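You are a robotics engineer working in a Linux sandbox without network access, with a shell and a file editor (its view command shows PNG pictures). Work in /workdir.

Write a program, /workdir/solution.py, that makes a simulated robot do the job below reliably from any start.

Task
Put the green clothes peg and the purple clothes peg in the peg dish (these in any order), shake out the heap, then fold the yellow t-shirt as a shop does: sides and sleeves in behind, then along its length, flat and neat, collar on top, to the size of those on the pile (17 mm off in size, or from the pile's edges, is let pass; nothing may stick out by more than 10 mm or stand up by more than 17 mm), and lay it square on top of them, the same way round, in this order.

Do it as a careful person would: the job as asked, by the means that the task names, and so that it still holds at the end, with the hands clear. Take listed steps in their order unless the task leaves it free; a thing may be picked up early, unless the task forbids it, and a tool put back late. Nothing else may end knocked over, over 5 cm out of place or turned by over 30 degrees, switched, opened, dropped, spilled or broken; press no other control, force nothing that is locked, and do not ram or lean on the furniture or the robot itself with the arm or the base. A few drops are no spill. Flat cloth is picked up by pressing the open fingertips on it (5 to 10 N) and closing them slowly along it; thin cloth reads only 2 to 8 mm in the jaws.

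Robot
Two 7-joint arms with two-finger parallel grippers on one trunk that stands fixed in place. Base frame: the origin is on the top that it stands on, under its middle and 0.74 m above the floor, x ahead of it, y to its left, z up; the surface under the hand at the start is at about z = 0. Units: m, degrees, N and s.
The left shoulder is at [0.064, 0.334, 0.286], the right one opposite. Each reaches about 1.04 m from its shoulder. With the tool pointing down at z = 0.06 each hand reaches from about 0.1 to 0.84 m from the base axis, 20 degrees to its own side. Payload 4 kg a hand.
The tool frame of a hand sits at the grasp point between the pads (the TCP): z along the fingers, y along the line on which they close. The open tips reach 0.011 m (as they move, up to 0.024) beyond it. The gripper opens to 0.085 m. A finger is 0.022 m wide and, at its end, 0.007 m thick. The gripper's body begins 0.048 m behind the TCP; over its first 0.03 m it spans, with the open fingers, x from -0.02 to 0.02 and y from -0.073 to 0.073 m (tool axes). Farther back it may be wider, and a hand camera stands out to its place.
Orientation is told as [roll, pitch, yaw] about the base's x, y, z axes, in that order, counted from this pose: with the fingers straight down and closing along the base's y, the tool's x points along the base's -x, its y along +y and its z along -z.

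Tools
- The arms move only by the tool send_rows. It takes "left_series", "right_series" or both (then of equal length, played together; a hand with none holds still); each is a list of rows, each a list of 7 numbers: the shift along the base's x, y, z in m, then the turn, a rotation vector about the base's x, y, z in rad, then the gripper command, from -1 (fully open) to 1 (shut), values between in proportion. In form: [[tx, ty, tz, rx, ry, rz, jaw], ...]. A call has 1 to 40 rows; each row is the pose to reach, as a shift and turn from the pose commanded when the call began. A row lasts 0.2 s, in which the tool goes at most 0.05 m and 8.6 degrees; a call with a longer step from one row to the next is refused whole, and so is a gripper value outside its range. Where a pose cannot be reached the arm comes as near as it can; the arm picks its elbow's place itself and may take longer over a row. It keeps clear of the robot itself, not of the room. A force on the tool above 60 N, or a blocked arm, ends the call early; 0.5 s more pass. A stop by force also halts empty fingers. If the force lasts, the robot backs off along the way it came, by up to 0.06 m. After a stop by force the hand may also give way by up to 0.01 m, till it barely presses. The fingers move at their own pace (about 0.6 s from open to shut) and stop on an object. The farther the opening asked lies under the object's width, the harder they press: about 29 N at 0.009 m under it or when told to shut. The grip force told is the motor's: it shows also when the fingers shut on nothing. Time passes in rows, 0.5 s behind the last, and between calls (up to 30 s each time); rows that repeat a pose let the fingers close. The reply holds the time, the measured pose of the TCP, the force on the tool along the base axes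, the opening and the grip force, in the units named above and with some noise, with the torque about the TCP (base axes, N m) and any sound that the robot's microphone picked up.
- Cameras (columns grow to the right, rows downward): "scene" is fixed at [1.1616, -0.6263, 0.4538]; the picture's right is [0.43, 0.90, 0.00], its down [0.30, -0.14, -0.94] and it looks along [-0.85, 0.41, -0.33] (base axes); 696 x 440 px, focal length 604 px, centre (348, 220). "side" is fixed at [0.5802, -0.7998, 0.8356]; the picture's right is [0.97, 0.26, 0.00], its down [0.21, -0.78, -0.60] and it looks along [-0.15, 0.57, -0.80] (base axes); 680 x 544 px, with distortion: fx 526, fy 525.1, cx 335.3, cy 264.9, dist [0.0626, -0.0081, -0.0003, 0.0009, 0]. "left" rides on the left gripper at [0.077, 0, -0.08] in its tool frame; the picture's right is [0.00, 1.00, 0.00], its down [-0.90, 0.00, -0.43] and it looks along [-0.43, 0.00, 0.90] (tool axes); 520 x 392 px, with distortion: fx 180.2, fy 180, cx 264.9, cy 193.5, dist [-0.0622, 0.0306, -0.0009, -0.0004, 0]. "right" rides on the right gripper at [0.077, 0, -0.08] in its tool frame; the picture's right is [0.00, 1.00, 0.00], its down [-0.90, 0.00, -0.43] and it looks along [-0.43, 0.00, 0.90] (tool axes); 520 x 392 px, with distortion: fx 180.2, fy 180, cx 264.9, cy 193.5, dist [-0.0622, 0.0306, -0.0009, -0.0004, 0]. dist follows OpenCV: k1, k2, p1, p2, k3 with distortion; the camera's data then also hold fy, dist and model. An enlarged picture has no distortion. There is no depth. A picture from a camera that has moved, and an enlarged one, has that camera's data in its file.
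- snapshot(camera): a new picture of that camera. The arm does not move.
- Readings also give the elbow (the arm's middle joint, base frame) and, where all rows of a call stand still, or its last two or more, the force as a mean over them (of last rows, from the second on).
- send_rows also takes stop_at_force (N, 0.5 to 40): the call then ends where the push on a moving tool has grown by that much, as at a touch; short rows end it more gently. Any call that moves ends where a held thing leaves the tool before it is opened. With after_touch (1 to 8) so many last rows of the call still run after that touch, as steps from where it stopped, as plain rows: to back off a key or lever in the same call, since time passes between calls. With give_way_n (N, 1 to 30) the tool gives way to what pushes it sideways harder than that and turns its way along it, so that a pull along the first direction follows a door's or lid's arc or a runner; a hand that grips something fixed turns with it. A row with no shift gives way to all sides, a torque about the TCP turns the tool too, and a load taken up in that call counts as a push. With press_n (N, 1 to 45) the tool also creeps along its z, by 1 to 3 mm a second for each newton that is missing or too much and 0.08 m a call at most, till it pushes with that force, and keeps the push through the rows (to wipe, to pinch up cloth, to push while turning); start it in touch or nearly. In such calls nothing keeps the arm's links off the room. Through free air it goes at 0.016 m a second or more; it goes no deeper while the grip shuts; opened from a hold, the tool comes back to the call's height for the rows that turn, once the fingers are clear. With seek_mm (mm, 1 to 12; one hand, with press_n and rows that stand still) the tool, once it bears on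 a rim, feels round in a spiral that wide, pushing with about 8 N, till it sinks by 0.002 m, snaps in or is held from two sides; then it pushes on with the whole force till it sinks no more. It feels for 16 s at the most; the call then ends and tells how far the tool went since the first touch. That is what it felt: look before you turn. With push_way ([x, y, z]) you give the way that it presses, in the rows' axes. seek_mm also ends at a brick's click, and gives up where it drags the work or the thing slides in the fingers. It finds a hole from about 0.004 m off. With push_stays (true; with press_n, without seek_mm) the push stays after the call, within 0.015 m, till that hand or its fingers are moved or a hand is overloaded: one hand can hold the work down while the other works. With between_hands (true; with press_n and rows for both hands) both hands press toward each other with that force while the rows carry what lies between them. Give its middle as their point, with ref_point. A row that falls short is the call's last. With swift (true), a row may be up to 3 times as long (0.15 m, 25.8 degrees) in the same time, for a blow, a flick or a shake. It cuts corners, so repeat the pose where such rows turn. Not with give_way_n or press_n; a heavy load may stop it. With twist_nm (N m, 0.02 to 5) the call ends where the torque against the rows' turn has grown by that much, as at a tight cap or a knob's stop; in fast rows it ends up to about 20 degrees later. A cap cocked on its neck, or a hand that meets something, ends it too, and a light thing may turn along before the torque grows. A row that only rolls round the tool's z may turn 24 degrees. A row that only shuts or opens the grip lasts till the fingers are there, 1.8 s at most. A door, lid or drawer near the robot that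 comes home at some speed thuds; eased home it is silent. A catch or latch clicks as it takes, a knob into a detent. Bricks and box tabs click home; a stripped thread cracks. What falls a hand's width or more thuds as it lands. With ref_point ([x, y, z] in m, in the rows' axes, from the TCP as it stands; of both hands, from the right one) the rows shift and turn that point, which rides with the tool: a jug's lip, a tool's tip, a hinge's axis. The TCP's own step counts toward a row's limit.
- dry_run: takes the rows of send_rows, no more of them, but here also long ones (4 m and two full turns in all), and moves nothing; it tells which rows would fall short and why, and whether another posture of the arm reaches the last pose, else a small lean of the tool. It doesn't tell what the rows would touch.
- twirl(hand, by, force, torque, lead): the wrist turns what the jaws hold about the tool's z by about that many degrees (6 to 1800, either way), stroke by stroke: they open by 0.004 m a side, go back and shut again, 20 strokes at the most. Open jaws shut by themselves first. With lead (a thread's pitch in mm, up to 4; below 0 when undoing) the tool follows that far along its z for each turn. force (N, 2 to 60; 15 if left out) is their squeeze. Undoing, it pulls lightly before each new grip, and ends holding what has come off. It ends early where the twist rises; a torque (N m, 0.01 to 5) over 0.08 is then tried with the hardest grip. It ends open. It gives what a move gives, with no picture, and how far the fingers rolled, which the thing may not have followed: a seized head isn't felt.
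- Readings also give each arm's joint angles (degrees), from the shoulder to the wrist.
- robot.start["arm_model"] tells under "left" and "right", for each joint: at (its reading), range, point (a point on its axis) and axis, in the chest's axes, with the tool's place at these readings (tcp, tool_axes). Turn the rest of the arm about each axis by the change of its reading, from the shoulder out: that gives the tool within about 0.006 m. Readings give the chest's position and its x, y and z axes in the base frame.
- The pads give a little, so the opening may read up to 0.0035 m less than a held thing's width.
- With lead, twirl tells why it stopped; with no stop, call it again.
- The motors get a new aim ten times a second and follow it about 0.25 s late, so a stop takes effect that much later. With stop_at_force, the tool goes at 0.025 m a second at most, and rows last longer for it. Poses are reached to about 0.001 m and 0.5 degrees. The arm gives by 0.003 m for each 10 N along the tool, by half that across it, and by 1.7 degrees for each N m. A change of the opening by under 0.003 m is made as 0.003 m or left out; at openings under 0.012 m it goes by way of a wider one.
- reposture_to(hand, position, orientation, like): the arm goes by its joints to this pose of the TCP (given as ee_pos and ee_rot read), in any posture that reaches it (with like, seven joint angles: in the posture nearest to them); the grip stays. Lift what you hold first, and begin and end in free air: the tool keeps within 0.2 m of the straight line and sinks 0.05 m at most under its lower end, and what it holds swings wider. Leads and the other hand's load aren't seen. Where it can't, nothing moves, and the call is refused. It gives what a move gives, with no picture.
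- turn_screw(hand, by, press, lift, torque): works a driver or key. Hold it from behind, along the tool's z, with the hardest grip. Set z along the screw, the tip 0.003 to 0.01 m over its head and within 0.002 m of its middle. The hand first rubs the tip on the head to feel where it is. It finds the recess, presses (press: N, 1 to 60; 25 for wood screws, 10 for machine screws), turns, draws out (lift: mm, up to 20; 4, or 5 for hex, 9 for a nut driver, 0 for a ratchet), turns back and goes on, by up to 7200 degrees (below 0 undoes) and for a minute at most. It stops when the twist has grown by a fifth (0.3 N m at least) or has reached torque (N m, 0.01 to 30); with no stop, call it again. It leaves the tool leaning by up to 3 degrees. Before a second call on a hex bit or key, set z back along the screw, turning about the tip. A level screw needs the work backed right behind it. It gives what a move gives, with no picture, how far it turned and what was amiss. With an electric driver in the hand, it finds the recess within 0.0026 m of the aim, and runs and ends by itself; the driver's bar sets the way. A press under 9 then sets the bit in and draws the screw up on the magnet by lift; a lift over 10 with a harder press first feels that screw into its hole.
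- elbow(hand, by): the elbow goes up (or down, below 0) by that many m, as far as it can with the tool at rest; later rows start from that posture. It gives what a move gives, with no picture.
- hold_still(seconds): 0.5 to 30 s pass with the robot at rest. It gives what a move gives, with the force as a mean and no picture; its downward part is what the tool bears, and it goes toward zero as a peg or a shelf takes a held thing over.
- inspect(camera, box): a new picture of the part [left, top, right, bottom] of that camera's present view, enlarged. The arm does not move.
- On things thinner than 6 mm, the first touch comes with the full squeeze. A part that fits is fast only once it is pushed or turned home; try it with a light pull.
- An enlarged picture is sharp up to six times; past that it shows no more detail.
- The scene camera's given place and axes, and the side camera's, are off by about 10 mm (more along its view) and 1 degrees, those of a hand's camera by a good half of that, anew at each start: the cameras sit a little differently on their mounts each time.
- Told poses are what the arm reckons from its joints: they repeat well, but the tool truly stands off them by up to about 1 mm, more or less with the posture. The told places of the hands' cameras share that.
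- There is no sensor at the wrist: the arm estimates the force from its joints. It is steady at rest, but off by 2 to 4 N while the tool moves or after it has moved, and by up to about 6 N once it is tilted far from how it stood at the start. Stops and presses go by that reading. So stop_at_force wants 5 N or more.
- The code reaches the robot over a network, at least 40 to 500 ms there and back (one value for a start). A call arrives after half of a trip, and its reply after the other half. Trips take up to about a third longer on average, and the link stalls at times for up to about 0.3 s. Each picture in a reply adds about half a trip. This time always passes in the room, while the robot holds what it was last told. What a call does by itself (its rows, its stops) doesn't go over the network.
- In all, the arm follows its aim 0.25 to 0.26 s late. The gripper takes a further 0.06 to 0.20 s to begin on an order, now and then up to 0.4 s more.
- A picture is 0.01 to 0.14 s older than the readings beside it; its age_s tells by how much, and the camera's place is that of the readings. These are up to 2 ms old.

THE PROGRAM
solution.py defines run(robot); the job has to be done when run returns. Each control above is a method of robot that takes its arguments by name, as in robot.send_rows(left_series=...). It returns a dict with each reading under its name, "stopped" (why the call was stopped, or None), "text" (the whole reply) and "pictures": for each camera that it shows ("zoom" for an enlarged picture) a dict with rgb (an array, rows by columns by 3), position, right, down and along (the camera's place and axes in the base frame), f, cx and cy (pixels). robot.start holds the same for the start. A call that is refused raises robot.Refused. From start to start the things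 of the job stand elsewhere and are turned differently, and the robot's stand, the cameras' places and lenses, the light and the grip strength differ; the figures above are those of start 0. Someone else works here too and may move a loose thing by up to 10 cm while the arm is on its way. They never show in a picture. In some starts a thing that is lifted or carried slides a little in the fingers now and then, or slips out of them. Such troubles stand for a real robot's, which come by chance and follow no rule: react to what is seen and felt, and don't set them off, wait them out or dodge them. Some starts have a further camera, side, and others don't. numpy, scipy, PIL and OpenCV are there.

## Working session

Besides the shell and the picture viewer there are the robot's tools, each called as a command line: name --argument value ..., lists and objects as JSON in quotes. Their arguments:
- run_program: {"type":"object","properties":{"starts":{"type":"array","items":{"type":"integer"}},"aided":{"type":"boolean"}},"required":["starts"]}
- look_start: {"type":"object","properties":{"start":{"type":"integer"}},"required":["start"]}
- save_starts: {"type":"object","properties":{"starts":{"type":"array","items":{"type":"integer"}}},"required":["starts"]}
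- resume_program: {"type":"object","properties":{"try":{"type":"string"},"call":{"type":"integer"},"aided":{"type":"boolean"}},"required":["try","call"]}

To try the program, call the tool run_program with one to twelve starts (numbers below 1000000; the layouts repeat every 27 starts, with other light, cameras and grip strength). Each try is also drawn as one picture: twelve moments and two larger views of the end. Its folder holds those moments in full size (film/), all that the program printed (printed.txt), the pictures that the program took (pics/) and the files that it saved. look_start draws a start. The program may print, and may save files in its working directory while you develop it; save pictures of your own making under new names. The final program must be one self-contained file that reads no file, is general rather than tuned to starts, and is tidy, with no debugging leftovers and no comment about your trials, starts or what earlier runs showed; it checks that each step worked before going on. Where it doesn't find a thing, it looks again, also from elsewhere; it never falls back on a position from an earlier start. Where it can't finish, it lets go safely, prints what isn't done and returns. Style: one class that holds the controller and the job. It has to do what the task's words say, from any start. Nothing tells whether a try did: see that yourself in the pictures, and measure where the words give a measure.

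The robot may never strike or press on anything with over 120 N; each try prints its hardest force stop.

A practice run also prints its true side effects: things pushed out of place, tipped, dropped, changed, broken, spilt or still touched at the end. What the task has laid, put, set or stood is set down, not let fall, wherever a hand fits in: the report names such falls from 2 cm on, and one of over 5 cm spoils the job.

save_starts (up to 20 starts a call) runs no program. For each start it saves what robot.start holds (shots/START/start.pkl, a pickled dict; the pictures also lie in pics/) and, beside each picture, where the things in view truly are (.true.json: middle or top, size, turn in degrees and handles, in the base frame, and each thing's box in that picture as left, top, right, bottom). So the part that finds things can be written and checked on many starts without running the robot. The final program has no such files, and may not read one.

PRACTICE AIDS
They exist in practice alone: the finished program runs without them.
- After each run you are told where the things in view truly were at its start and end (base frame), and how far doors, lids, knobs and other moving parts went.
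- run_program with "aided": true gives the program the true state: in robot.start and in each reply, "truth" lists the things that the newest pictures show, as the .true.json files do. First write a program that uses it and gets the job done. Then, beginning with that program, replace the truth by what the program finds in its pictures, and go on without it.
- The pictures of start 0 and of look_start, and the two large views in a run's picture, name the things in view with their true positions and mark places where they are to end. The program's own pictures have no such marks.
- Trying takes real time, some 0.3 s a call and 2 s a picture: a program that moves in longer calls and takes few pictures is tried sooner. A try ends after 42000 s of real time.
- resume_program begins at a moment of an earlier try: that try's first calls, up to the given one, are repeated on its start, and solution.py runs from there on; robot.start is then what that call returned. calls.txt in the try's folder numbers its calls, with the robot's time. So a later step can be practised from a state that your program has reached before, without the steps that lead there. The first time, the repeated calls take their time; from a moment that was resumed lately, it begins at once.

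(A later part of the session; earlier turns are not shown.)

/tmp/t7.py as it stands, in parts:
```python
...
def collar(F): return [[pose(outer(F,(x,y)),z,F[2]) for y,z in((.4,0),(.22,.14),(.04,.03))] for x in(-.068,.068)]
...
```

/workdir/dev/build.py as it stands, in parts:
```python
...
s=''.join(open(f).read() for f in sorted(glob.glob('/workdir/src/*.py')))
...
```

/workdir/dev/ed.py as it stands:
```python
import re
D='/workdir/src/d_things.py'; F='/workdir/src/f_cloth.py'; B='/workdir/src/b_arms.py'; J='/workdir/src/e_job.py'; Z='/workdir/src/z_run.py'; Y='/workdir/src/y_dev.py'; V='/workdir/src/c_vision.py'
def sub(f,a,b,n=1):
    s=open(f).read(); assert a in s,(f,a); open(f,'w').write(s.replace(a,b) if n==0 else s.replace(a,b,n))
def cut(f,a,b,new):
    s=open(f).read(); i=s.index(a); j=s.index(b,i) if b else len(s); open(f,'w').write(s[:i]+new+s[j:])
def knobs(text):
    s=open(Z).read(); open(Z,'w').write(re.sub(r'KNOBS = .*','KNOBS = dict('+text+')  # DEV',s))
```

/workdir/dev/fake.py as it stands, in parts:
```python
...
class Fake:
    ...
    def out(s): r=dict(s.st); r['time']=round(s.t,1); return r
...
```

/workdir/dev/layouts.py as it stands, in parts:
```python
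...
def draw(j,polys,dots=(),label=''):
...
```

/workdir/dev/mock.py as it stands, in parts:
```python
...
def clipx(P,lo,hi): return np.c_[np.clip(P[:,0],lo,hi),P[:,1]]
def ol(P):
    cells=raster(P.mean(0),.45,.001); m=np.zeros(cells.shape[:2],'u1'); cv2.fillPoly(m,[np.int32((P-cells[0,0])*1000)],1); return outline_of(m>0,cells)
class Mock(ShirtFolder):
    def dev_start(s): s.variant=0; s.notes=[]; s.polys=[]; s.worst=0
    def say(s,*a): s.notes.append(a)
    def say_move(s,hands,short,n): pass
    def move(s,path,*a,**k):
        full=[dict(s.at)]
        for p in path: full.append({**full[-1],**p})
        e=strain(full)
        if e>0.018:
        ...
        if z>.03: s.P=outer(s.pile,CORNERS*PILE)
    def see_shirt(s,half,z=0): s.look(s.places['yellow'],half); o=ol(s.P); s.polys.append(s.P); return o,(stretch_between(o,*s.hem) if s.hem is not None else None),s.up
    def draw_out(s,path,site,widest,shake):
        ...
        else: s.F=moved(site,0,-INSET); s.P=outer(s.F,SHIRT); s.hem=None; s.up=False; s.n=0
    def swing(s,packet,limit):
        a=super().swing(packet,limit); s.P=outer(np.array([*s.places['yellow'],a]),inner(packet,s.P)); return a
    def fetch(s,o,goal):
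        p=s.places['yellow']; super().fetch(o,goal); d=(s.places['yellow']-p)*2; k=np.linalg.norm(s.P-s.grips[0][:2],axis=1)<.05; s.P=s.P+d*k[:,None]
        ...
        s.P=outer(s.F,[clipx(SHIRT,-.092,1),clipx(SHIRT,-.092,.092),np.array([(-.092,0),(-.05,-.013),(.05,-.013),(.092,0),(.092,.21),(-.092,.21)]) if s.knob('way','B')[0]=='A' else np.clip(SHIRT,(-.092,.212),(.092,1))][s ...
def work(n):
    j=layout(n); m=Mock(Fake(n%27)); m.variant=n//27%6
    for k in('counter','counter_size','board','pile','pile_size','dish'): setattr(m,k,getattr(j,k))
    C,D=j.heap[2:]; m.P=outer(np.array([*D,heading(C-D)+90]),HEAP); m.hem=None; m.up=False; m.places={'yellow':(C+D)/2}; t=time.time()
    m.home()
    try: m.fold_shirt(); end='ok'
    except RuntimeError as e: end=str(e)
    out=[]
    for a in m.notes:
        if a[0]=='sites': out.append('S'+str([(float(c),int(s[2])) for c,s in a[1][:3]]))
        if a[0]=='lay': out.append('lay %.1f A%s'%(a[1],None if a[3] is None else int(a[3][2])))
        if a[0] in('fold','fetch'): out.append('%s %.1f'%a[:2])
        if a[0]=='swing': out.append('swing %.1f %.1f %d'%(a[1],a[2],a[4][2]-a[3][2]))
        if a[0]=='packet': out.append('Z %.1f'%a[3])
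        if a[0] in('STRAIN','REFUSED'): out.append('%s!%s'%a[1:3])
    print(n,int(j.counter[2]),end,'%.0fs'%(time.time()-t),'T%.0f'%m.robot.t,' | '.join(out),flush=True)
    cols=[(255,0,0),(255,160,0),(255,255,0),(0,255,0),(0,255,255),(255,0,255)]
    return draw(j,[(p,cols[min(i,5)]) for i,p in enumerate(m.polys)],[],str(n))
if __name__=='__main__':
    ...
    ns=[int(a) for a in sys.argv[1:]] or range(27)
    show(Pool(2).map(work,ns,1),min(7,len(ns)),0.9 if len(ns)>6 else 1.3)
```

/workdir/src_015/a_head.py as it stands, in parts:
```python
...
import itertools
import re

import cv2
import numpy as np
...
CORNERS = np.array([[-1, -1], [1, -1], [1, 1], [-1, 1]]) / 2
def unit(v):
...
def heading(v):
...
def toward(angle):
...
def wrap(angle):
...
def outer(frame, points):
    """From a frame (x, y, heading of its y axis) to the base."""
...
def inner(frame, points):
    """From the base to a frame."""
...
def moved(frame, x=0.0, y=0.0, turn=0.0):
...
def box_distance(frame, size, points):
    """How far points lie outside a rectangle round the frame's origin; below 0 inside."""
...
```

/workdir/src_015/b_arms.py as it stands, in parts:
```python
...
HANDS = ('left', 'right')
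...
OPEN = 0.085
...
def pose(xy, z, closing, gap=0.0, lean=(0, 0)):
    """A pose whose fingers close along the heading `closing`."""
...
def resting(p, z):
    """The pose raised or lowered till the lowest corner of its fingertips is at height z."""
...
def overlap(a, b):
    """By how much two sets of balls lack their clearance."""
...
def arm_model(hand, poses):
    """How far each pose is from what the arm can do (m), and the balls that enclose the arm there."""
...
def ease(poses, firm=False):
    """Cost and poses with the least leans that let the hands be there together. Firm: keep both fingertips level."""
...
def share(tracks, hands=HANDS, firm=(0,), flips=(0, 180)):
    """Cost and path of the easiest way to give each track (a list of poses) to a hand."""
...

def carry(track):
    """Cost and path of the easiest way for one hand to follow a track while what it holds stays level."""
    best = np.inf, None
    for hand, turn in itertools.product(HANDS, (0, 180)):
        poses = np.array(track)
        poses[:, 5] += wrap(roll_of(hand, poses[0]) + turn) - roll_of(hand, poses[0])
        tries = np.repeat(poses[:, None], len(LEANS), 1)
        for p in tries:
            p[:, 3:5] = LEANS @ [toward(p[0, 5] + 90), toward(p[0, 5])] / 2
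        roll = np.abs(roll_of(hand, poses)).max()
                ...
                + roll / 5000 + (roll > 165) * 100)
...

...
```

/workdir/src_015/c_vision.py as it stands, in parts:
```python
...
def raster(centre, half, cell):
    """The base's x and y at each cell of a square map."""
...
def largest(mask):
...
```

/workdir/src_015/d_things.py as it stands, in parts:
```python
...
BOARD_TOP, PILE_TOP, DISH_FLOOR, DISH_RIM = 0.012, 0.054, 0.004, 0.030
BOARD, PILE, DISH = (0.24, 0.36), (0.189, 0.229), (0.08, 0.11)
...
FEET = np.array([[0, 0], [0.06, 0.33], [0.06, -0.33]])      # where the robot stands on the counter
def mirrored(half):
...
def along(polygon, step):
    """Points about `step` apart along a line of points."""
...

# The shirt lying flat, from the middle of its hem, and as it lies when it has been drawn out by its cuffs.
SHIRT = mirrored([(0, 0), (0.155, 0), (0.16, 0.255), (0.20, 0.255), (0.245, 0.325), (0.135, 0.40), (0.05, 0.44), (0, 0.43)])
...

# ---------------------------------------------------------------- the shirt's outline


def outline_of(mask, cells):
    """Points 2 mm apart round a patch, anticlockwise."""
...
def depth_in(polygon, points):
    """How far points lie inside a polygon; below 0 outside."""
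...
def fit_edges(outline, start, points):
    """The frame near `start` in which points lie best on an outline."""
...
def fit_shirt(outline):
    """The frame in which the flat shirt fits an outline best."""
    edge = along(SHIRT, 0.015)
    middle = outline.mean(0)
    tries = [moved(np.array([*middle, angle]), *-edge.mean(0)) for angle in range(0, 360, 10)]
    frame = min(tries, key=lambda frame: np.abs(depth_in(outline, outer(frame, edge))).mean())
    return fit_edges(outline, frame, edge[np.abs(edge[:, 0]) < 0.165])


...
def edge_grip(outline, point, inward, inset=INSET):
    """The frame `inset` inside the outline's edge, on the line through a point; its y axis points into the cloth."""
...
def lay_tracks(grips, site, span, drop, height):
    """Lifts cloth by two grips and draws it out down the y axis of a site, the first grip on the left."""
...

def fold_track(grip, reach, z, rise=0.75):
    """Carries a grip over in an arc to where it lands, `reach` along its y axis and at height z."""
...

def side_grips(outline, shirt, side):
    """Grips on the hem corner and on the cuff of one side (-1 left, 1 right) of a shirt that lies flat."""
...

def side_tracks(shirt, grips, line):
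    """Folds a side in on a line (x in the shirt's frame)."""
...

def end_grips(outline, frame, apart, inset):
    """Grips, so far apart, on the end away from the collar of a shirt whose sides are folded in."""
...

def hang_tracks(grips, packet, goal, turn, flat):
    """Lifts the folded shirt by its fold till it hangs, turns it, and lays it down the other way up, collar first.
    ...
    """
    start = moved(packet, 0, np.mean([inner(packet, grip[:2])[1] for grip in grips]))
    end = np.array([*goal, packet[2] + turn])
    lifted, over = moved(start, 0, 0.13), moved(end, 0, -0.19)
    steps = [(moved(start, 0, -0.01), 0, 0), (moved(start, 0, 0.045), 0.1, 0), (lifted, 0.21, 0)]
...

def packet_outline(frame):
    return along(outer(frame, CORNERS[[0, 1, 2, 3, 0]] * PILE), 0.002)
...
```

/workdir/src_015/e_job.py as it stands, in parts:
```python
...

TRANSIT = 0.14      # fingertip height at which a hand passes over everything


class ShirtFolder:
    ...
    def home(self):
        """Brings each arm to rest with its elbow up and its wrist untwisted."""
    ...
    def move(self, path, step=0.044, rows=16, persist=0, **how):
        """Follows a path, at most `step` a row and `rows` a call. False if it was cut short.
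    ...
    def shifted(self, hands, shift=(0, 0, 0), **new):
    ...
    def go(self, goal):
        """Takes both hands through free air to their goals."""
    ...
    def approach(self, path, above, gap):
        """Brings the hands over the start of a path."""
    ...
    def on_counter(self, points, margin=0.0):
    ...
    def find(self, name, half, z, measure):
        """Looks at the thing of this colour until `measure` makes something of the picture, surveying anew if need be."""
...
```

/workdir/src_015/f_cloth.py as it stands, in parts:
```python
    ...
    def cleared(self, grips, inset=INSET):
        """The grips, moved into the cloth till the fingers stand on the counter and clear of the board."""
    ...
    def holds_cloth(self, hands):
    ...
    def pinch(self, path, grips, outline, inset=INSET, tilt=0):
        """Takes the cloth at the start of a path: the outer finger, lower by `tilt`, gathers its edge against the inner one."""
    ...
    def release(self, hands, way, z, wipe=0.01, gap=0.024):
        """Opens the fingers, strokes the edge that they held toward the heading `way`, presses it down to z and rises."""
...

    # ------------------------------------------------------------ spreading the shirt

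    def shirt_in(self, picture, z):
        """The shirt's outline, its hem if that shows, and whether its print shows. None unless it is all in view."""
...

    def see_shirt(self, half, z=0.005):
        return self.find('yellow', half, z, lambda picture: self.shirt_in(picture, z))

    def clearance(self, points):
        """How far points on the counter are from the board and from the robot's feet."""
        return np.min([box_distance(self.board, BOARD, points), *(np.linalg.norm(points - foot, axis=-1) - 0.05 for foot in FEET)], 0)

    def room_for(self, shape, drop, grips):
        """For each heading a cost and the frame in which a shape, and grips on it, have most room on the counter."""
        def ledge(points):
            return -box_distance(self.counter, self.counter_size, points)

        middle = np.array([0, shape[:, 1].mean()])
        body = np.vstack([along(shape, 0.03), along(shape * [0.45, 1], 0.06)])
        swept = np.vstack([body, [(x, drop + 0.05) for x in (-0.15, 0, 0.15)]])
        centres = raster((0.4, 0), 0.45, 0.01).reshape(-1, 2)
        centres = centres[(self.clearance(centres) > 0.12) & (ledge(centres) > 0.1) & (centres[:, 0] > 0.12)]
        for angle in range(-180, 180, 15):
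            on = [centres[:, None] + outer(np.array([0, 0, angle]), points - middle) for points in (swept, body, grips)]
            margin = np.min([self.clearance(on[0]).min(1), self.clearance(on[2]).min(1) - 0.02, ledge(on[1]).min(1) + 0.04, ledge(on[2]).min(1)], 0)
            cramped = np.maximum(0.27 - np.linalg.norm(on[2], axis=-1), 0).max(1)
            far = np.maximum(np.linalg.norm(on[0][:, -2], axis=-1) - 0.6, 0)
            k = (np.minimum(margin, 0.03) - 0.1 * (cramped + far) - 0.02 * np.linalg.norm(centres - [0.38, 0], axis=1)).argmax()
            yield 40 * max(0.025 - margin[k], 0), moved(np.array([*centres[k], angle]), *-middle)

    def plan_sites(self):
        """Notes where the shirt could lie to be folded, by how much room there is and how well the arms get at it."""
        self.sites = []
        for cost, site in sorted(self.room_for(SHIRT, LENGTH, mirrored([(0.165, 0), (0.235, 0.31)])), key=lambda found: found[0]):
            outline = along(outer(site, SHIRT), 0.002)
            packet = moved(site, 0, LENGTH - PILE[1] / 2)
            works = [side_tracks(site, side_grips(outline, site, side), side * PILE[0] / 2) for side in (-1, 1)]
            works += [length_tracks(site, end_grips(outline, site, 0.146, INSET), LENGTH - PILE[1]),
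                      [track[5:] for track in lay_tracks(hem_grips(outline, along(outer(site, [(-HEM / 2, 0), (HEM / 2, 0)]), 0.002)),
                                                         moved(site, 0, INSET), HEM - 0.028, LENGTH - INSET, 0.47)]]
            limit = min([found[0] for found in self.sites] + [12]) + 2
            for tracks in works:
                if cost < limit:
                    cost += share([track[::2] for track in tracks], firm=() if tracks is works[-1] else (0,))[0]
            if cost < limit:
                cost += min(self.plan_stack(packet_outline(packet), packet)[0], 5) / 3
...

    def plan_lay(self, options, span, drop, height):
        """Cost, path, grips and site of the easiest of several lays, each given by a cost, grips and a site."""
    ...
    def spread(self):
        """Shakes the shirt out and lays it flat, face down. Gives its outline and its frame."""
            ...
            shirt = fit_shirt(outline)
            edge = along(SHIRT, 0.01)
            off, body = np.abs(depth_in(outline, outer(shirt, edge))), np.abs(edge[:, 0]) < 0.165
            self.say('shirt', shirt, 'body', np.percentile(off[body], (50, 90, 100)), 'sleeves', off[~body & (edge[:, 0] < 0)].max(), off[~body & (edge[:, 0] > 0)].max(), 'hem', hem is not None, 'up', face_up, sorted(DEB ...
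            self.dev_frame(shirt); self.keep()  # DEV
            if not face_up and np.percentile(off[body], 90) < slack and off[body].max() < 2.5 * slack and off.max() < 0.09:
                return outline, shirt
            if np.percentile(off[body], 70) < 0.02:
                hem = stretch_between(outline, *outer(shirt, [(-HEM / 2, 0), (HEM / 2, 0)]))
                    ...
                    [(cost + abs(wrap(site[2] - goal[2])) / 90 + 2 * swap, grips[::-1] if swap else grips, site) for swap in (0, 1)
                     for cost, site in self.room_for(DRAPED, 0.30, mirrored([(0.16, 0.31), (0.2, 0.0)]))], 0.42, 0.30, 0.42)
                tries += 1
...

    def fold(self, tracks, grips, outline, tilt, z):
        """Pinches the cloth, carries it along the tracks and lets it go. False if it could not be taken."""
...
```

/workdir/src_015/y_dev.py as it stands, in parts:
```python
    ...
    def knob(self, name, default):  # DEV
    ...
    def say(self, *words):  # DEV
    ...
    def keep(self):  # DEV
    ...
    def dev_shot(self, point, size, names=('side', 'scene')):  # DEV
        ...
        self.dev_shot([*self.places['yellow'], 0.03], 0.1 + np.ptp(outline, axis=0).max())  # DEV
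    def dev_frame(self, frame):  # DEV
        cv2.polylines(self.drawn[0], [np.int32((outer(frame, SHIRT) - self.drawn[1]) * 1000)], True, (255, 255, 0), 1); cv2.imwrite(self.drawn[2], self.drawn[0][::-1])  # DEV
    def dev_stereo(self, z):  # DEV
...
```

View /workdir/view/cat.png

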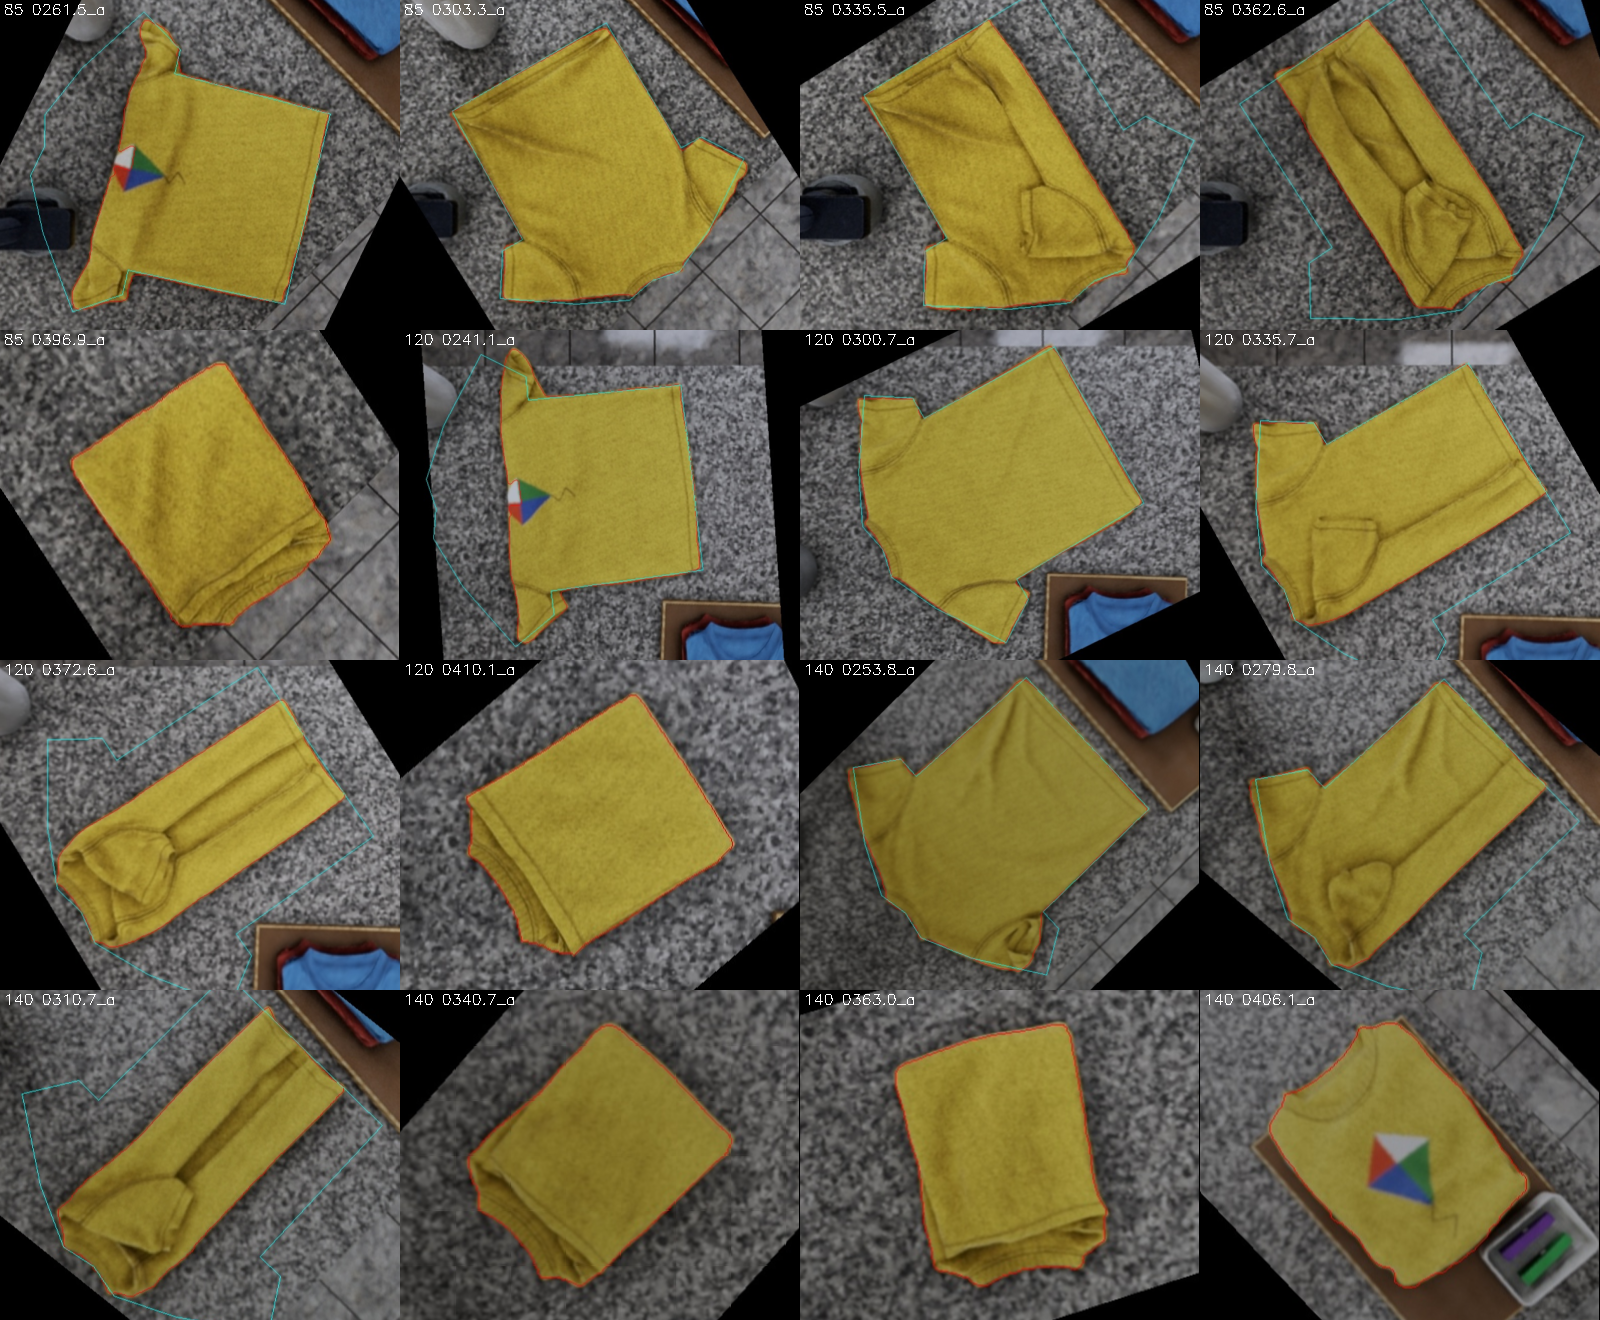

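```bash
cd /workdir/dev; cat > e16.py <<'EOF'
from ed import *
A='/workdir/src/a_head.py'
sub(A,'import re\n','import re\nfrom collections import namedtuple\n')
sub(B,'def carry(track):','''def handiness(pairs):
    """Roughly how far the two arms are from being at each of many pairs of poses, the better way round (m)."""
    arms = {(hand, k, turn): arm_model(hand, pairs[:, k] + [0, 0, 0, 0, 0, turn, 0])
            for hand, k, turn in itertools.product(HANDS, (0, 1), (0, 180))}
    ways = [(arms['left', k, a], arms['right', 1 - k, b]) for k, a, b in itertools.product((0, 1), (0, 180), (0, 180))]
    return np.min([left[0] + right[0] + overlap(left[1], right[1]) for left, right in ways], 0)


def carry(track):''')
cut(D,'# The shirt lying flat, from','\n\n# ---------------------------------------------------------------- the shirt\'s outline','''# The edge of the shirt lying flat, from the middle of its hem, and of the shirt drawn out by its cuffs.
SHIRT = along(mirrored([(0, 0), (0.155, 0), (0.16, 0.255), (0.20, 0.255), (0.245, 0.325), (0.135, 0.40), (0.05, 0.44), (0, 0.43)]), 0.01)
DRAPED = along(mirrored([(0, -0.01), (0.23, -0.01), (0.23, 0.06), (0.17, 0.09), (0.17, 0.34), (0, 0.34)]), 0.01)
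HEM, LENGTH = 0.31, 0.44
CREASE, WAIST = 0.088, 0.232    # the sides are folded in at x = -CREASE and CREASE, the hem is folded up at y = WAIST
PACKET = along(mirrored([(0, WAIST), (0.092, WAIST), (0.092, LENGTH), (0, LENGTH)]), 0.01)
INSET, DEEP = 0.024, 0.044      # how much a pinch gathers from an edge of the cloth, and from the fold of the packet


def folded_in(*sides):
    """The shirt's edge when these sides (-1 left, 1 right) are folded in."""
    return np.clip(SHIRT, (-CREASE if -1 in sides else -1, 0), (CREASE if 1 in sides else 1, 1))


# A step of the work, in the shirt's frame: the shirt's edge, the two grips (x, y, heading into the cloth),
# a point of the crease if it is a fold, and the planner's cost for it where it is easy.
Step = namedtuple('Step', 'edge grips crease usual')
DRAPE = Step(DRAPED, [(0.145, 0.296, 180), (-0.145, 0.296, 180)], None, 0)
LAY = Step(SHIRT * [1, 1.07], [(-0.141, INSET, 0), (0.141, INSET, 0)], None, 0.3)
DOUBLE = Step(folded_in(-1, 1), [(-0.073, 0.022, 0), (0.073, 0.022, 0)], (0, WAIST), 0.4)
STACK = Step(PACKET, [(-0.062, WAIST + DEEP, 0), (0.062, WAIST + DEEP, 0)], None, 1.5)


def steps_from(first):
    """The steps from the flat shirt to the pile when this side is folded in first."""
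    return [Step(edge, [(side * 0.135, 0.014, side * 90), (side * 0.213, 0.313, side * 90)], (side * CREASE, 0), 0.1)
            for side, edge in ((first, SHIRT), (-first, folded_in(first)))] + [DOUBLE, STACK]
''')
sub(D,'''    edge = along(SHIRT, 0.015)
    middle = outline.mean(0)
    tries = [moved(np.array([*middle, angle]), *-edge.mean(0)) for angle in range(0, 360, 10)]
    frame = min(tries, key=lambda frame: np.abs(depth_in(outline, outer(frame, edge))).mean())
    return fit_edges(outline, frame, edge[np.abs(edge[:, 0]) < 0.165])
''','''    tries = [moved(np.array([*outline.mean(0), angle]), *-SHIRT.mean(0)) for angle in range(0, 360, 10)]
    return fit_edges(outline, min(tries, key=lambda frame: np.abs(depth_in(outline, outer(frame, SHIRT))).mean()), body_of(SHIRT))


def body_of(edge):
    return edge[np.abs(edge[:, 0]) < 0.165]


def sides_of(outline, frame, low, high):
    """x of an outline's left and right side at levels from low to high."""
    x, y = inner(frame, outline).T
    return np.array([np.percentile(x[np.abs(y - level) < 0.006], (0, 100)) for level in np.linspace(low, high, 12)
                     if y.min() < level < y.max()])
''')
cut(D,'def fold_track(grip','def side_grips','''def fold_tracks(grips, crease):
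    """Carries each grip over in an arc to its mirror image in the crease through a point."""
    tracks = []
    for grip in grips:
        reach = 2 * inner(grip, crease)[1]
        z, rise = np.interp(reach, [0.15, 0.22], [0.009, 0.016]), np.interp(reach, [0.3, 0.4], [0.375, 0.31]) * reach
        tracks.append([pose(outer(grip, (0, reach * k)), z * max(k, 0) + rise * up, grip[2], 0, -toward(grip[2]) * lean)
                       for k, up, lean in ((-0.02 / reach, 0, 0), (0.17, 0.72, 0), (0.5, 1, 0), (0.85, 0.62, 10), (1, 0, 15))])
    return tracks


''')
cut(D,'def side_tracks','def end_grips','')
cut(D,'def end_grips','def hang_tracks','''def end_grips(outline, shirt, step, inset):
    """The grips of a step on the end away from the collar."""
    y = inner(shirt, outline)[:, 1].min()
    return [edge_grip(outline, outer(shirt, (grip[0], y)), shirt[2], inset) for grip in step.grips]


''')
sub(D,'def hang_tracks(grips, packet, goal, turn, flat):','def hang_tracks(grips, goal, turn, flat):')
sub(D,'''    start = moved(packet, 0, np.mean([inner(packet, grip[:2])[1] for grip in grips]))
    end = np.array([*goal, packet[2] + turn])
''','''    start = np.mean(grips, 0)
    end = np.array([*goal, start[2] + turn])
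''')
cut(D,'def packet_outline',None,'''def slide_frames(edge, frame, goal):
    """Frames through which the shirt passes when it is moved straight to a goal and turned about its middle."""
    middle = edge.mean(0)
    a, b = moved(frame, *middle), moved(goal, *middle)
    return [moved(a + (b - a) * k, *-middle) for k in np.linspace(0, 1, 3 + int(abs(b[2] - a[2]) / 20))]


def slide_tracks(edge, frames, floor=0.0):
    """Presses on the shirt and takes it through these frames: the packet under one open hand, else under two shut ones."""
    spots, z, gap = ([PACKET.mean(0)], 0.004, OPEN) if edge is PACKET else ([(0, 0.07), (0, 0.31)], 0.0005, 0)
    return [[pose(outer(frame, spot), floor + z, frame[2] + 90, gap) for frame in frames] for spot in spots]
''')

cut(F,'    def see_shirt(','    def plan_lay(','''    def see_shirt(self, half, z=0.005):
        if 'yellow' in self.places and box_distance(self.pile, PILE, self.places['yellow']) < 0:
            z = PILE_TOP + 0.02
        return self.find('yellow', half, z, lambda picture: self.shirt_in(picture, z))

    def misfit(self, outline, shirt, edge):
        """How far from the outline the points of an edge lie that are not beyond the counter."""
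        points = outer(shirt, edge)
        return np.abs(depth_in(outline, points[self.on_counter(points)]))

    def follow(self, shirt, edge):
        """Looks at the shirt, which should lie about in this frame and have this edge. Gives its outline and its frame."""
        self.places['yellow'] = outer(shirt, (edge.min(0) + edge.max(0)) / 2)
        outline = self.see_shirt(*((0.18, 0.012) if edge is PACKET else (0.28, 0.005)))[0]
        body = body_of(edge)
        shirt = fit_edges(outline, shirt, body[self.on_counter(outer(shirt, body))])
        self.dev_frame(shirt, edge); self.say('follow', shirt, np.percentile(self.misfit(outline, shirt, body), (50, 90, 100)), np.int32(sides_of(outline, shirt, edge[:, 1].min() + 0.02, 0.39)[::2].T * 1000).tolist()); self.keep()  # DEV
        return outline, shirt

    # ------------------------------------------------------------ finding room for the shirt

    def clearance(self, points):
        """How far points on the counter are from the board and from the robot's feet."""
        return np.min([box_distance(self.board, BOARD, points), *(np.linalg.norm(points - foot, axis=-1) - 0.05 for foot in FEET)], 0)

    def crowding(self, step, origins, angle):
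        """A cost for the room that the shirt and the fingers lack in a step, for frames at these origins and one heading."""
        area = raster((0, 0.22), 0.24, 0.04).reshape(-1, 2)
        area = np.vstack([step.edge[::3], area[depth_in(step.edge, area) > 0.015]])
        fingers = np.vstack([outer(np.array(grip), CORNERS * (0.022, 0.046) - (0, 0.016)) for grip in step.grips])
        area, fingers = (origins[:, None] + outer(np.array([0, 0, angle]), points) for points in (area, fingers))
        margin = np.minimum(self.clearance(fingers), 0.008 - box_distance(self.counter, self.counter_size, fingers)).min(1)
        return (160 * np.maximum(box_distance(self.counter, self.counter_size, area), 0).mean(1)
                + 50 * np.maximum(0.018 - self.clearance(area).min(1), 0) + np.interp(margin, [-1, 0.006, 0.028], [150, 0.7, 0]))

    def rough_effort(self, step, origins, angle):
        """A quick guess at `effort`, for frames at these origins and one heading."""
        grips = [moved(np.array([0, 0, angle]), *grip) for grip in step.grips]
        inward = (grips[1] - grips[0])[:2]
        lean = unit(inward) * 14 * (np.linalg.norm(inward) < 0.2)
        pair = np.array([pose(outer(grip, (0, -0.015)), 0, grip[2], 0, lean * side) for grip, side in zip(grips, (1, -1))])
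        pairs = pair + np.c_[origins, np.zeros((len(origins), 5))][:, None]
        cost = self.crowding(step, origins, angle) + 20 * handiness(pairs)
        if step is LAY:
            cost += 5 * handiness(pairs + [*toward(angle) * LENGTH, 0.42, 0, 0, 0, 0])
        return cost

    def effort(self, step, shirt):
        """How hard a step is with the shirt in this frame: 0 where it is easy."""
        grips, outward = [moved(shirt, *grip) for grip in step.grips], 0
        if step is LAY:
            cost = share([track[5::2] for track in lay_tracks(grips, moved(shirt, 0, INSET), HEM - 0.028, LENGTH - INSET, 0.47)], firm=())[0]
        else:
            cost, path = self.plan_stack(grips) if step is STACK else share([track[::2] for track in fold_tracks(grips, outer(shirt, step.crease))])
            outward = sum(max(-p[3:5] @ toward(grips[0][2]), 0) for p in path[0].values())
        return cost - step.usual + outward / 8 + self.crowding(step, shirt[None, :2], shirt[2])[0]

    def total_effort(self, steps, shirt, limit=np.inf):
        """The effort of the first step, and of each later one or of sliding the shirt for it. Counts up to a limit."""
        cost = self.effort(steps[0], shirt)
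        for step in steps[1:]:
            if cost < limit:
                crowded = self.crowding(step, shirt[None, :2], shirt[2])[0] > SLIDE
                cost += SLIDE if crowded else min(self.effort(step, shirt), SLIDE)
        return cost

    def places_for(self, steps, near=None):
        """For each heading the frame that promises best for these steps, with a rough cost and the cost of sliding it there."""
        middle, found = steps[0].edge.mean(0), []
        radius, most = np.linalg.norm(steps[0].edge - middle, axis=1).max(), 180 if near is None else 150 if steps[0] is STACK else 60
        centres = raster((0.4, 0), 0.45, 0.0125).reshape(-1, 2)
        centres = centres[(self.clearance(centres) > 0.09) & self.on_counter(centres, 0.07) & (centres[:, 0] > 0.12)]
        away = np.linalg.norm(centres - ((0.38, 0) if near is None else outer(near, middle)), axis=1)
        for turn in range(-most, min(most + 1, 180), 15):
            angle = turn + (0 if near is None else near[2])
            origins = centres - outer(np.array([0, 0, angle]), middle)
            travel = away / 3 if near is None else (away + radius * np.radians(abs(turn))) / 0.3
            few = np.argsort(self.crowding(steps[0], origins, angle) + travel)[:400:2]
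            cost = self.rough_effort(steps[0], origins[few], angle) + travel[few]
            few, cost = few[np.argsort(cost)[:60]], np.sort(cost)[:60]
            cost += sum(np.minimum(self.rough_effort(step, origins[few], angle), SLIDE) for step in steps[1:])
            k = few[cost.argmin()]
            found.append((cost.min(), travel[k], np.array([*origins[k], angle])))
        return sorted(found, key=lambda place: place[0])

    def plan_sites(self):
        """Notes where the shirt could be laid to be folded, with the effort of the work there."""
        self.sites = []
        places = [(rough, site, steps) for steps in ([LAY] + steps_from(first) for first in (-1, 1))
                  for rough, _, site in self.places_for(steps)]
        for rough, site, steps in sorted(places, key=lambda place: place[0])[:24]:
            limit = min([found[0] for found in self.sites] + [12]) + 1.5
            cost = self.total_effort(steps, site, limit)
            if cost < limit:
                self.sites.append((cost, site))
        self.sites.sort(key=lambda found: found[0])
        self.say('sites', [(round(c, 2), s.round(3).tolist()) for c, s in self.sites])  # DEV

    def plan_slide(self, edge, shirt, goal, floor=0.0):
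        """Cost and path for sliding the shirt from its frame to another."""
        frames = slide_frames(edge, shirt, goal)
        room = [self.clearance(outer(frame, edge)).min() for frame in frames]
        cost, path = share(slide_tracks(edge, frames, floor), firm=range(len(frames)) if edge is PACKET else ())
        return cost / 2 + 50 * max(min(room[0], 0.008) - min(room), 0), path

    def slide(self, path):
        """Presses the fingertips on the shirt and takes it along a path."""
        (z, gap), *_ = (p[[2, 6]] for p in path[0].values())
        path = [{hand: resting(p, z) for hand, p in poses.items()} for poses in path]
        self.home()
        if self.approach(path, 0.07, gap) and self.move(path[:1], 0.015):
            self.move(path, 0.012)
        self.move([ease(self.shifted(path[0], z=z + 0.08))[1]], 0.02)

    def make_room(self, steps, outline, shirt, failures):
        """Slides the shirt on if the first of these steps is hard here, or has failed here. Gives its outline and its frame."""
        for _ in range(3):
            here = self.effort(steps[0], shirt) + 0.6 * failures
            self.say('effort', here, self.crowding(steps[0], shirt[None, :2], shirt[2]))  # DEV
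            if here < self.knob('slide', SLIDE):
                break
            best = self.total_effort(steps, shirt) + 0.6 * failures - 0.2 + self.knob('urge', 0), None, None
            for rough, travel, goal in self.places_for(steps, shirt)[:12]:
                cost = travel + self.total_effort(steps, goal, best[0] - travel)
                if cost < best[0] and travel > 0.08:
                    more, path = self.plan_slide(steps[0].edge, shirt, goal)
                    best = min(best, (cost + more, path, goal), key=lambda found: found[0])
            self.say('slide', best[0], shirt, best[2])  # DEV
            if best[1] is None:
                break
            self.slide(best[1])
            (outline, shirt), failures = self.follow(best[2], steps[0].edge), 0
        return outline, shirt

    # ------------------------------------------------------------ spreading the shirt

''')
sub(F,"    # ------------------------------------------------------------ spreading the shirt\n\n    def shirt_in","    # ------------------------------------------------------------ seeing the shirt\n\n    def shirt_in")
sub(J,"over everything\n","over everything\nSLIDE = 1.2         # the effort from which the shirt is rather slid to a better place\n")
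sub(F,'''            edge = along(SHIRT, 0.01)
            off, body = np.abs(depth_in(outline, outer(shirt, edge))), np.abs(edge[:, 0]) < 0.165
''','''            off, sleeves = self.misfit(outline, shirt, body_of(SHIRT)), self.misfit(outline, shirt, SHIRT).max()
''')
sub(F,"np.percentile(off[body], (50, 90, 100)), 'sleeves', off[~body & (edge[:, 0] < 0)].max(), off[~body & (edge[:, 0] > 0)].max(),","np.percentile(off, (50, 90, 100)), 'sleeves', sleeves,")
sub(F,"self.dev_frame(shirt); self.keep()","self.dev_frame(shirt, SHIRT); self.keep()")
sub(F,"np.percentile(off[body], 90) < slack and off[body].max() < 2.5 * slack and off.max() < 0.09:","np.percentile(off, 90) < slack and off.max() < 2.5 * slack and sleeves < 0.09:")
sub(F,"np.percentile(off[body], 70)","np.percentile(off, 70)")
sub(F,"for cost, site in self.room_for(DRAPED, 0.30, mirrored([(0.16, 0.31), (0.2, 0.0)]))]","for cost, _, site in self.places_for([DRAPE])]")
cut(F,'    def fold(self',None,'''    def fold(self, grips, crease, outline, tilt, z):
        """Pinches the cloth, carries it over a crease and lets it go. False if it could not be taken."""
        cost, path = share(fold_tracks(grips, crease))
        self.say('fold', cost, grips)  # DEV
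        if cost > 4 or not self.pinch(path, grips, outline, 0.022, tilt):
            return False
        self.move(path[1:], 0.035, persist=1)
        self.release(path[0], grips[0][2], z)
        return True

    def expect(self, outline, shirt, edge, slack, name):
        if np.percentile(self.misfit(outline, shirt, body_of(edge)), 85) > slack:
            raise RuntimeError(f'the shirt is out of shape after folding {name}')

    def fold_side(self, steps, outline, shirt):
        """Folds one side and its sleeve in. Gives the new outline and frame."""
        side, second = np.sign(steps[0].crease[0]), steps[1] is DOUBLE

        def unfolded():
            return [grip for grip in self.cleared(side_grips(outline, shirt, side)) if side * inner(shirt, grip[:2])[0] > CREASE + 0.008]

        for failures in range(5):
            outline, shirt = self.make_room(steps, outline, shirt, failures)
            other = np.median(sides_of(outline, shirt, 0.03, 0.38)[:, int(side < 0)]) if second else -side * CREASE
            line = side * (CREASE - 0.001) + np.clip(other + side * CREASE, -0.008, 0.008)
            self.say('side', side, line)  # DEV
            if unfolded():
                self.fold(unfolded(), outer(shirt, (line, 0)), outline, 0, 0.003 + 0.002 * second)
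                outline, shirt = self.follow(shirt, steps[1].edge)
            if not unfolded():
                self.expect(outline, shirt, steps[1].edge, 0.024, 'a side in')
                return outline, shirt
        raise RuntimeError('a side of the shirt cannot be folded in')

    def fold_length(self, outline, shirt):
        """Folds the hem up behind the collar. Gives the new outline and frame."""
        for failures in range(5):
            outline, shirt = self.make_room([DOUBLE, STACK], outline, shirt, failures)
            y = inner(shirt, outline)[:, 1]
            line = y.max() - (LENGTH - WAIST) + self.knob('shorter', 0)
            self.say('strip', np.percentile(y, 4), y.max(), line)  # DEV
            if self.fold(self.cleared(end_grips(outline, shirt, DOUBLE, 0.022)), outer(shirt, (0, line)), outline, 3, 0.005):
                outline, shirt = self.follow(shirt, PACKET)
                self.say('folded', inner(shirt, outline).min(0), inner(shirt, outline).max(0))  # DEV
                self.dev_stereo(0.02)  # DEV
                if np.ptp(inner(shirt, outline)[:, 1]) < LENGTH - 0.03:
                    self.expect(outline, shirt, PACKET, 0.024, 'it along its length')
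                    return outline, shirt
            outline, shirt = self.follow(shirt, DOUBLE.edge)
        raise RuntimeError('the shirt cannot be folded along its length')

    # ------------------------------------------------------------ laying it on the pile

    def plan_stack(self, grips):
        """Cost and path of the easiest way to take the folded shirt by its fold and turn it over onto the pile."""
        goal, turn = outer(self.pile, (0, self.knob('deep', DEEP) + 0.014 - PILE[1] / 2)), wrap(self.pile[2] + 180 - grips[0][2])
        return min((share(hang_tracks(grips, goal, way, self.knob('flat', 25))) for way in turn + np.array([0, -360, 360]) if abs(way) < 210),
                   key=lambda found: found[0])

    def stack(self, outline, shirt):
        """Lays the folded shirt on the pile, collar up."""
        self.find('blue', 0.24, PILE_TOP, self.measure_pile)
        for failures in range(5):
            outline, shirt = self.make_room([STACK], outline, shirt, failures)
            grips = end_grips(outline, shirt, STACK, self.knob('deep', DEEP))
            cost, path = self.plan_stack(grips)
            self.say('packet', shirt, np.ptp(inner(shirt, outline), axis=0), cost); self.keep()  # DEV
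            if self.pinch(path, grips, outline, self.knob('deep', DEEP), 10):
                for done in 2, len(path) - 5:
                    self.move(path[1 if done == 2 else 2:done], 0.035, persist=1)
                    if not self.holds_cloth(HANDS):
                        break
                else:
                    self.dev_shot(path[-6]['left'][:3] / 2 + path[-6]['right'][:3] / 2 - [0, 0, 0.12], 0.45)  # DEV
                    self.move(path[-5:], 0.03, persist=1)
                    self.release(HANDS, self.pile[2] + 180, PILE_TOP + 0.004, self.knob('wipe2', 0.018))
                    self.places['yellow'] = self.pile[:2]
                    return
                self.move(path[:done][::-1] + [{hand: resting(p, 0.008) for hand, p in path[0].items()}], 0.035, persist=1)
                self.release(HANDS, shirt[2] + 180, 0.005)
            outline, shirt = self.follow(shirt, PACKET)
            self.expect(outline, shirt, PACKET, 0.024, 'it and lifting it')
        raise RuntimeError('the folded shirt cannot be taken up')

    def pat(self, spots):
        """Presses the shirt on the pile down with both open fingertips at these places."""
        track = [pose(outer(self.pile, spot), PILE_TOP + z, self.pile[2], OPEN) for spot in spots for z in (0.05, 0.007)]
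        path = [{hand: resting(p, p[2]) for hand, p in poses.items()} for poses in share([track], firm=range(len(track)))[1]]
        self.home()
        if self.approach(path, 0.04, OPEN):
            for up, down in zip(path[::2], path[1::2]):
                self.move([up, down, down, up], 0.025)

    def placed(self):
        """Looks at the shirt on the pile. Gives how far each of its edges lies outside the pile's, and whether its front is up."""
        outline, _, face_up = self.see_shirt(0.18)
        sides, y = sides_of(outline, self.pile, -0.08, 0.06), inner(self.pile, outline)[:, 1]
        edges = np.array([[*np.median(sides, 0)], [np.percentile(y, 5), y.max()]]) * [-1, 1] - np.array(PILE)[:, None] / 2
        self.say('placed', edges.ravel(), face_up, np.int32(sides[::2].T * 1000).tolist(), inner(self.pile, outline).min(0), inner(self.pile, outline).max(0)); self.keep()  # DEV
        self.dev_stereo(PILE_TOP + 0.025)  # DEV
        return edges, face_up

    def fold_shirt(self):
        self.plan_sites()
        outline, shirt = self.spread()
        steps = min((steps_from(first) for first in (-1, 1)), key=lambda steps: self.total_effort(steps[:2], shirt))
        outline, shirt = self.fold_side(steps, outline, shirt)
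        outline, shirt = self.fold_side(steps[1:], outline, shirt)
        self.stack(*self.fold_length(outline, shirt))
        self.placed()  # DEV
        self.pat([(x, y) for x, y in ((-0.064, 0.0), (-0.064, -0.048), (0, -0.048), (0.064, -0.048), (0.064, 0.0))])
        self.placed()
''')
sub(Y,'def dev_frame(self, frame):','def dev_frame(self, frame, edge):'); sub(Y,'outer(frame, SHIRT)','outer(frame, edge)')
knobs('')
EOF
python3 e16.py; cd ..; python3 dev/build.py; cat dev/fake.py | head -60; cat dev/build.py
```

```text
1476 lines
"""kinematic stand-in for the robot: checks that a script runs and that its rows are legal"""
import pickle,json,sys,os,runpy,numpy as np
from scipy.spatial.transform import Rotation as Rot
class Fake:
    class Refused(Exception): pass
    def __init__(s,n,**over):
        s.start=pickle.load(open(f'/workdir/shots/{n}/start.pkl','rb')); s.start['truth']=json.load(open(f'/workdir/shots/{n}/pics/000_side.true.json'))['things']; s.start.update(over)
        s.st=dict(s.start); s.t=0
    def out(s): r=dict(s.st); r['time']=round(s.t,1); return r
    def send_rows(s,**k):
        for h in('left','right'):
            rows=k.get(h+'_series')
            if rows is None: continue
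            assert 1<=len(rows)<=40
            R=np.array([[0]*7]+rows,float); m=3 if k.get('swift') else 1
            assert np.linalg.norm(np.diff(R[:,:3],axis=0),axis=1).max()<=0.05*m
            Q=Rot.from_rotvec(R[:,3:6]); assert np.degrees((Q[1:]*Q[:-1].inv()).magnitude()).max()<=8.6*m
            s.st[h+'_ee_pos']=np.round(s.st[h+'_ee_pos']+R[-1,:3],4).tolist()
            s.st[h+'_ee_rot']=(Q[-1]*Rot.from_euler('xyz',s.st[h+'_ee_rot'],degrees=True)).as_euler('xyz',degrees=True).tolist(); n=len(rows)
        s.t+=n*0.2+0.6; return s.out()
    def dry_run(s,**k): return dict(text='fine')
    def reposture_to(s,hand,position,orientation,like=None):
        s.st[hand+'_ee_pos']=position; s.st[hand+'_ee_rot']=orientation; s.st[hand+'_joint angles']=like; return s.out()
    def snapshot(s,camera): return s.out()
    def inspect(s,camera,box): r=s.out(); r['pictures']={'zoom':r['pictures'][camera]}; return r
    def hold_still(s,seconds): return s.out()
if __name__=='__main__':
    for a in sys.argv[2:]:
        d=f'/tmp/x_start{a}'; os.makedirs(d,exist_ok=True); os.chdir(d)
        runpy.run_path('/workdir/solution.py')['run'](Fake(int(sys.argv[1])))
import glob,sys
s=''.join(open(f).read() for f in sorted(glob.glob('/workdir/src/*.py')))
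if 'final' in sys.argv: s=''.join(l for l in s.splitlines(True) if not l.rstrip().endswith('# DEV'))
compile(s,'solution.py','exec'); open('/workdir/solution.py','w').write(s); print(len(s.splitlines()),'lines')
```

```bash
cd /workdir/dev; python3 - <<'EOF'
from ed import *
M='/workdir/dev/mock.py'
cut(M,'def ol(P):','class Mock','''def ol(P,j):
    cells=raster(P.mean(0),.45,.001); m=np.zeros(cells.shape[:2],'u1'); cv2.fillPoly(m,[np.int32((P-cells[0,0])*1000)],1); return outline_of(largest((m>0)&j.on_counter(cells,-.012)),cells)
''')
sub(M,'o=ol(s.P)','o=ol(s.P,s)')
cut(M,'    def swing(','    def fetch','''    def slide(s,path):
        super().slide(path); _,_,a,b=[n for n in s.notes if n[0]=='slide'][-1]; s.P=outer(b,inner(a,s.P)); s.F=moved(b,*inner(a,s.F[:2]),s.F[2]-a[2])
''')
cut(M,'    def fold(s','def work','''    def fold(s,grips,crease,*a):
        r=super().fold(grips,crease,*a); x,y=inner(s.F,crease)
        if r and y>.1: s.P=outer(s.F,PACKET)
        elif r: s.n.append(int(np.sign(x))); s.P=outer(s.F,folded_in(*s.n))
        return r
''')
sub(M,'s.n=0','s.n=[]')
sub(M,"        if a[0]=='swing': out.append('swing %.1f %.1f %d'%(a[1],a[2],a[4][2]-a[3][2]))\n","        if a[0]=='slide': out.append('SLIDE %.1f'%a[1]+(' none' if a[3] is None else ' %dmm %ddeg'%(np.linalg.norm(outer(a[3],(0,.27))-outer(a[2],(0,.27)))*1e3,a[3][2]-a[2][2])))\n        if a[0]=='effort': out.append('e%.1f'%a[1])\n")
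sub(M,"[(p,cols[min(i,5)]) for i,p in enumerate(m.polys)]","[(p,cols[i%6]) for i,p in enumerate(m.polys[2:-2])]")
sub(M,"return draw(j,","return cv2.resize(draw(j,"); sub(M,"[],str(n))","[],str(n)),None,fx=1,fy=1)")
sub(M,"min(7,len(ns)),0.9 if len(ns)>6 else 1.3","min(5,len(ns)),1.3")
EOF
export OMP_NUM_THREADS=1; time python3 mock.py 1 7 21 9 0 4
```

```text
1 0 ok 88s T160 S[(2.97, -150), (3.07, 45), (3.21, 45)] | lay 1.5 A-90 | release!8/9 l0 r49 o0 | release!0/8 l0 r49 o0 | go!0/24 l0 r20 o0 | lay 3.4 A-150 | e0.8 | fold 0.1 | e4.0 | SLIDE 0.6 60mm 15deg | e-0.0 | fold 0.1 | e0.1 | fold 0.6 | e0.1 | Z 1.6
7 0 ok 112s T188 S[(5.05, 45), (5.18, 30), (5.42, 45)] | lay 1.3 A0 | lay 7.0 A15 | e0.7 | fold 0.0 | e11.8 | SLIDE 2.5 96mm 0deg | e0.2 | fold 0.3 | e1.4 | SLIDE 2.0 78mm 29deg | e0.1 | fold 0.7 | e1.3 | SLIDE 1.0 52mm -45deg | e0.5 | Z 2.0
21 0 ok 69s T179 S[(5.65, 30), (5.95, 30), (6.07, 45)] | lay 1.5 A0 | lay 8.8 A30 | draw_out!14/20 l50 r0 o0 | e0.8 | fold 0.1 | e12.3 | SLIDE 2.5 104mm -15deg | e0.3 | fold 0.4 | e2.1 | SLIDE 1.9 67mm 15deg | e0.8 | fold 0.9 | e0.8 | Z 2.3 | pinch!1/4 l17 r16 o1 | stack!1/5 l36 r0 o1 | release!7/8 l1 r16 o1 | release!0/5 l1 r16 o1
9 0 ok 108s T180 S[(3.75, -180), (3.99, 165), (4.12, -180)] | lay 1.7 A-165 | lay 5.2 A165 | e1.2 | SLIDE 2.3 83mm 15deg | e0.1 | fold 0.1 | e5.3 | SLIDE 2.0 160mm 60deg | e0.2 | fold 0.4 | e0.1 | fold 0.7 | e0.2 | Z 1.2 | go!25/31 l34 r0 o0 | stack!1/4 l27 r0 o1
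0 -45 ok 83s T156 S[(0.01, -135), (0.01, -135), (0.04, -120)] | lay 0.7 A-135 | lay 0.4 A-120 | e-0.1 | fold 0.0 | e-0.0 | fold 0.1 | e0.0 | fold 0.5 | e0.3 | Z 1.8
4 45 ok 108s T194 S[(2.17, -60), (2.17, -60), (3.07, -75)] | lay 4.8 A-45 | fetch 0.4 | lay 2.0 A-90 | draw_out!3/21 l0 r18 o0 | draw_out!8/18 l0 r27 o0 | lay 3.1 A-60 | e0.2 | fold 0.4 | release!5/6 l0 r1 o33 | release!0/5 l0 r1 o33 | go!7/35 l0 r0 o42 | e1.6 | SLIDE 0.9 94mm 15deg | e0.3 | fold 0.6 | e0.0 | fold 0.6 | e-0.0 | Z 1.5
real	5m27.841s
user	8m10.791s
sys	1m12.467s
```

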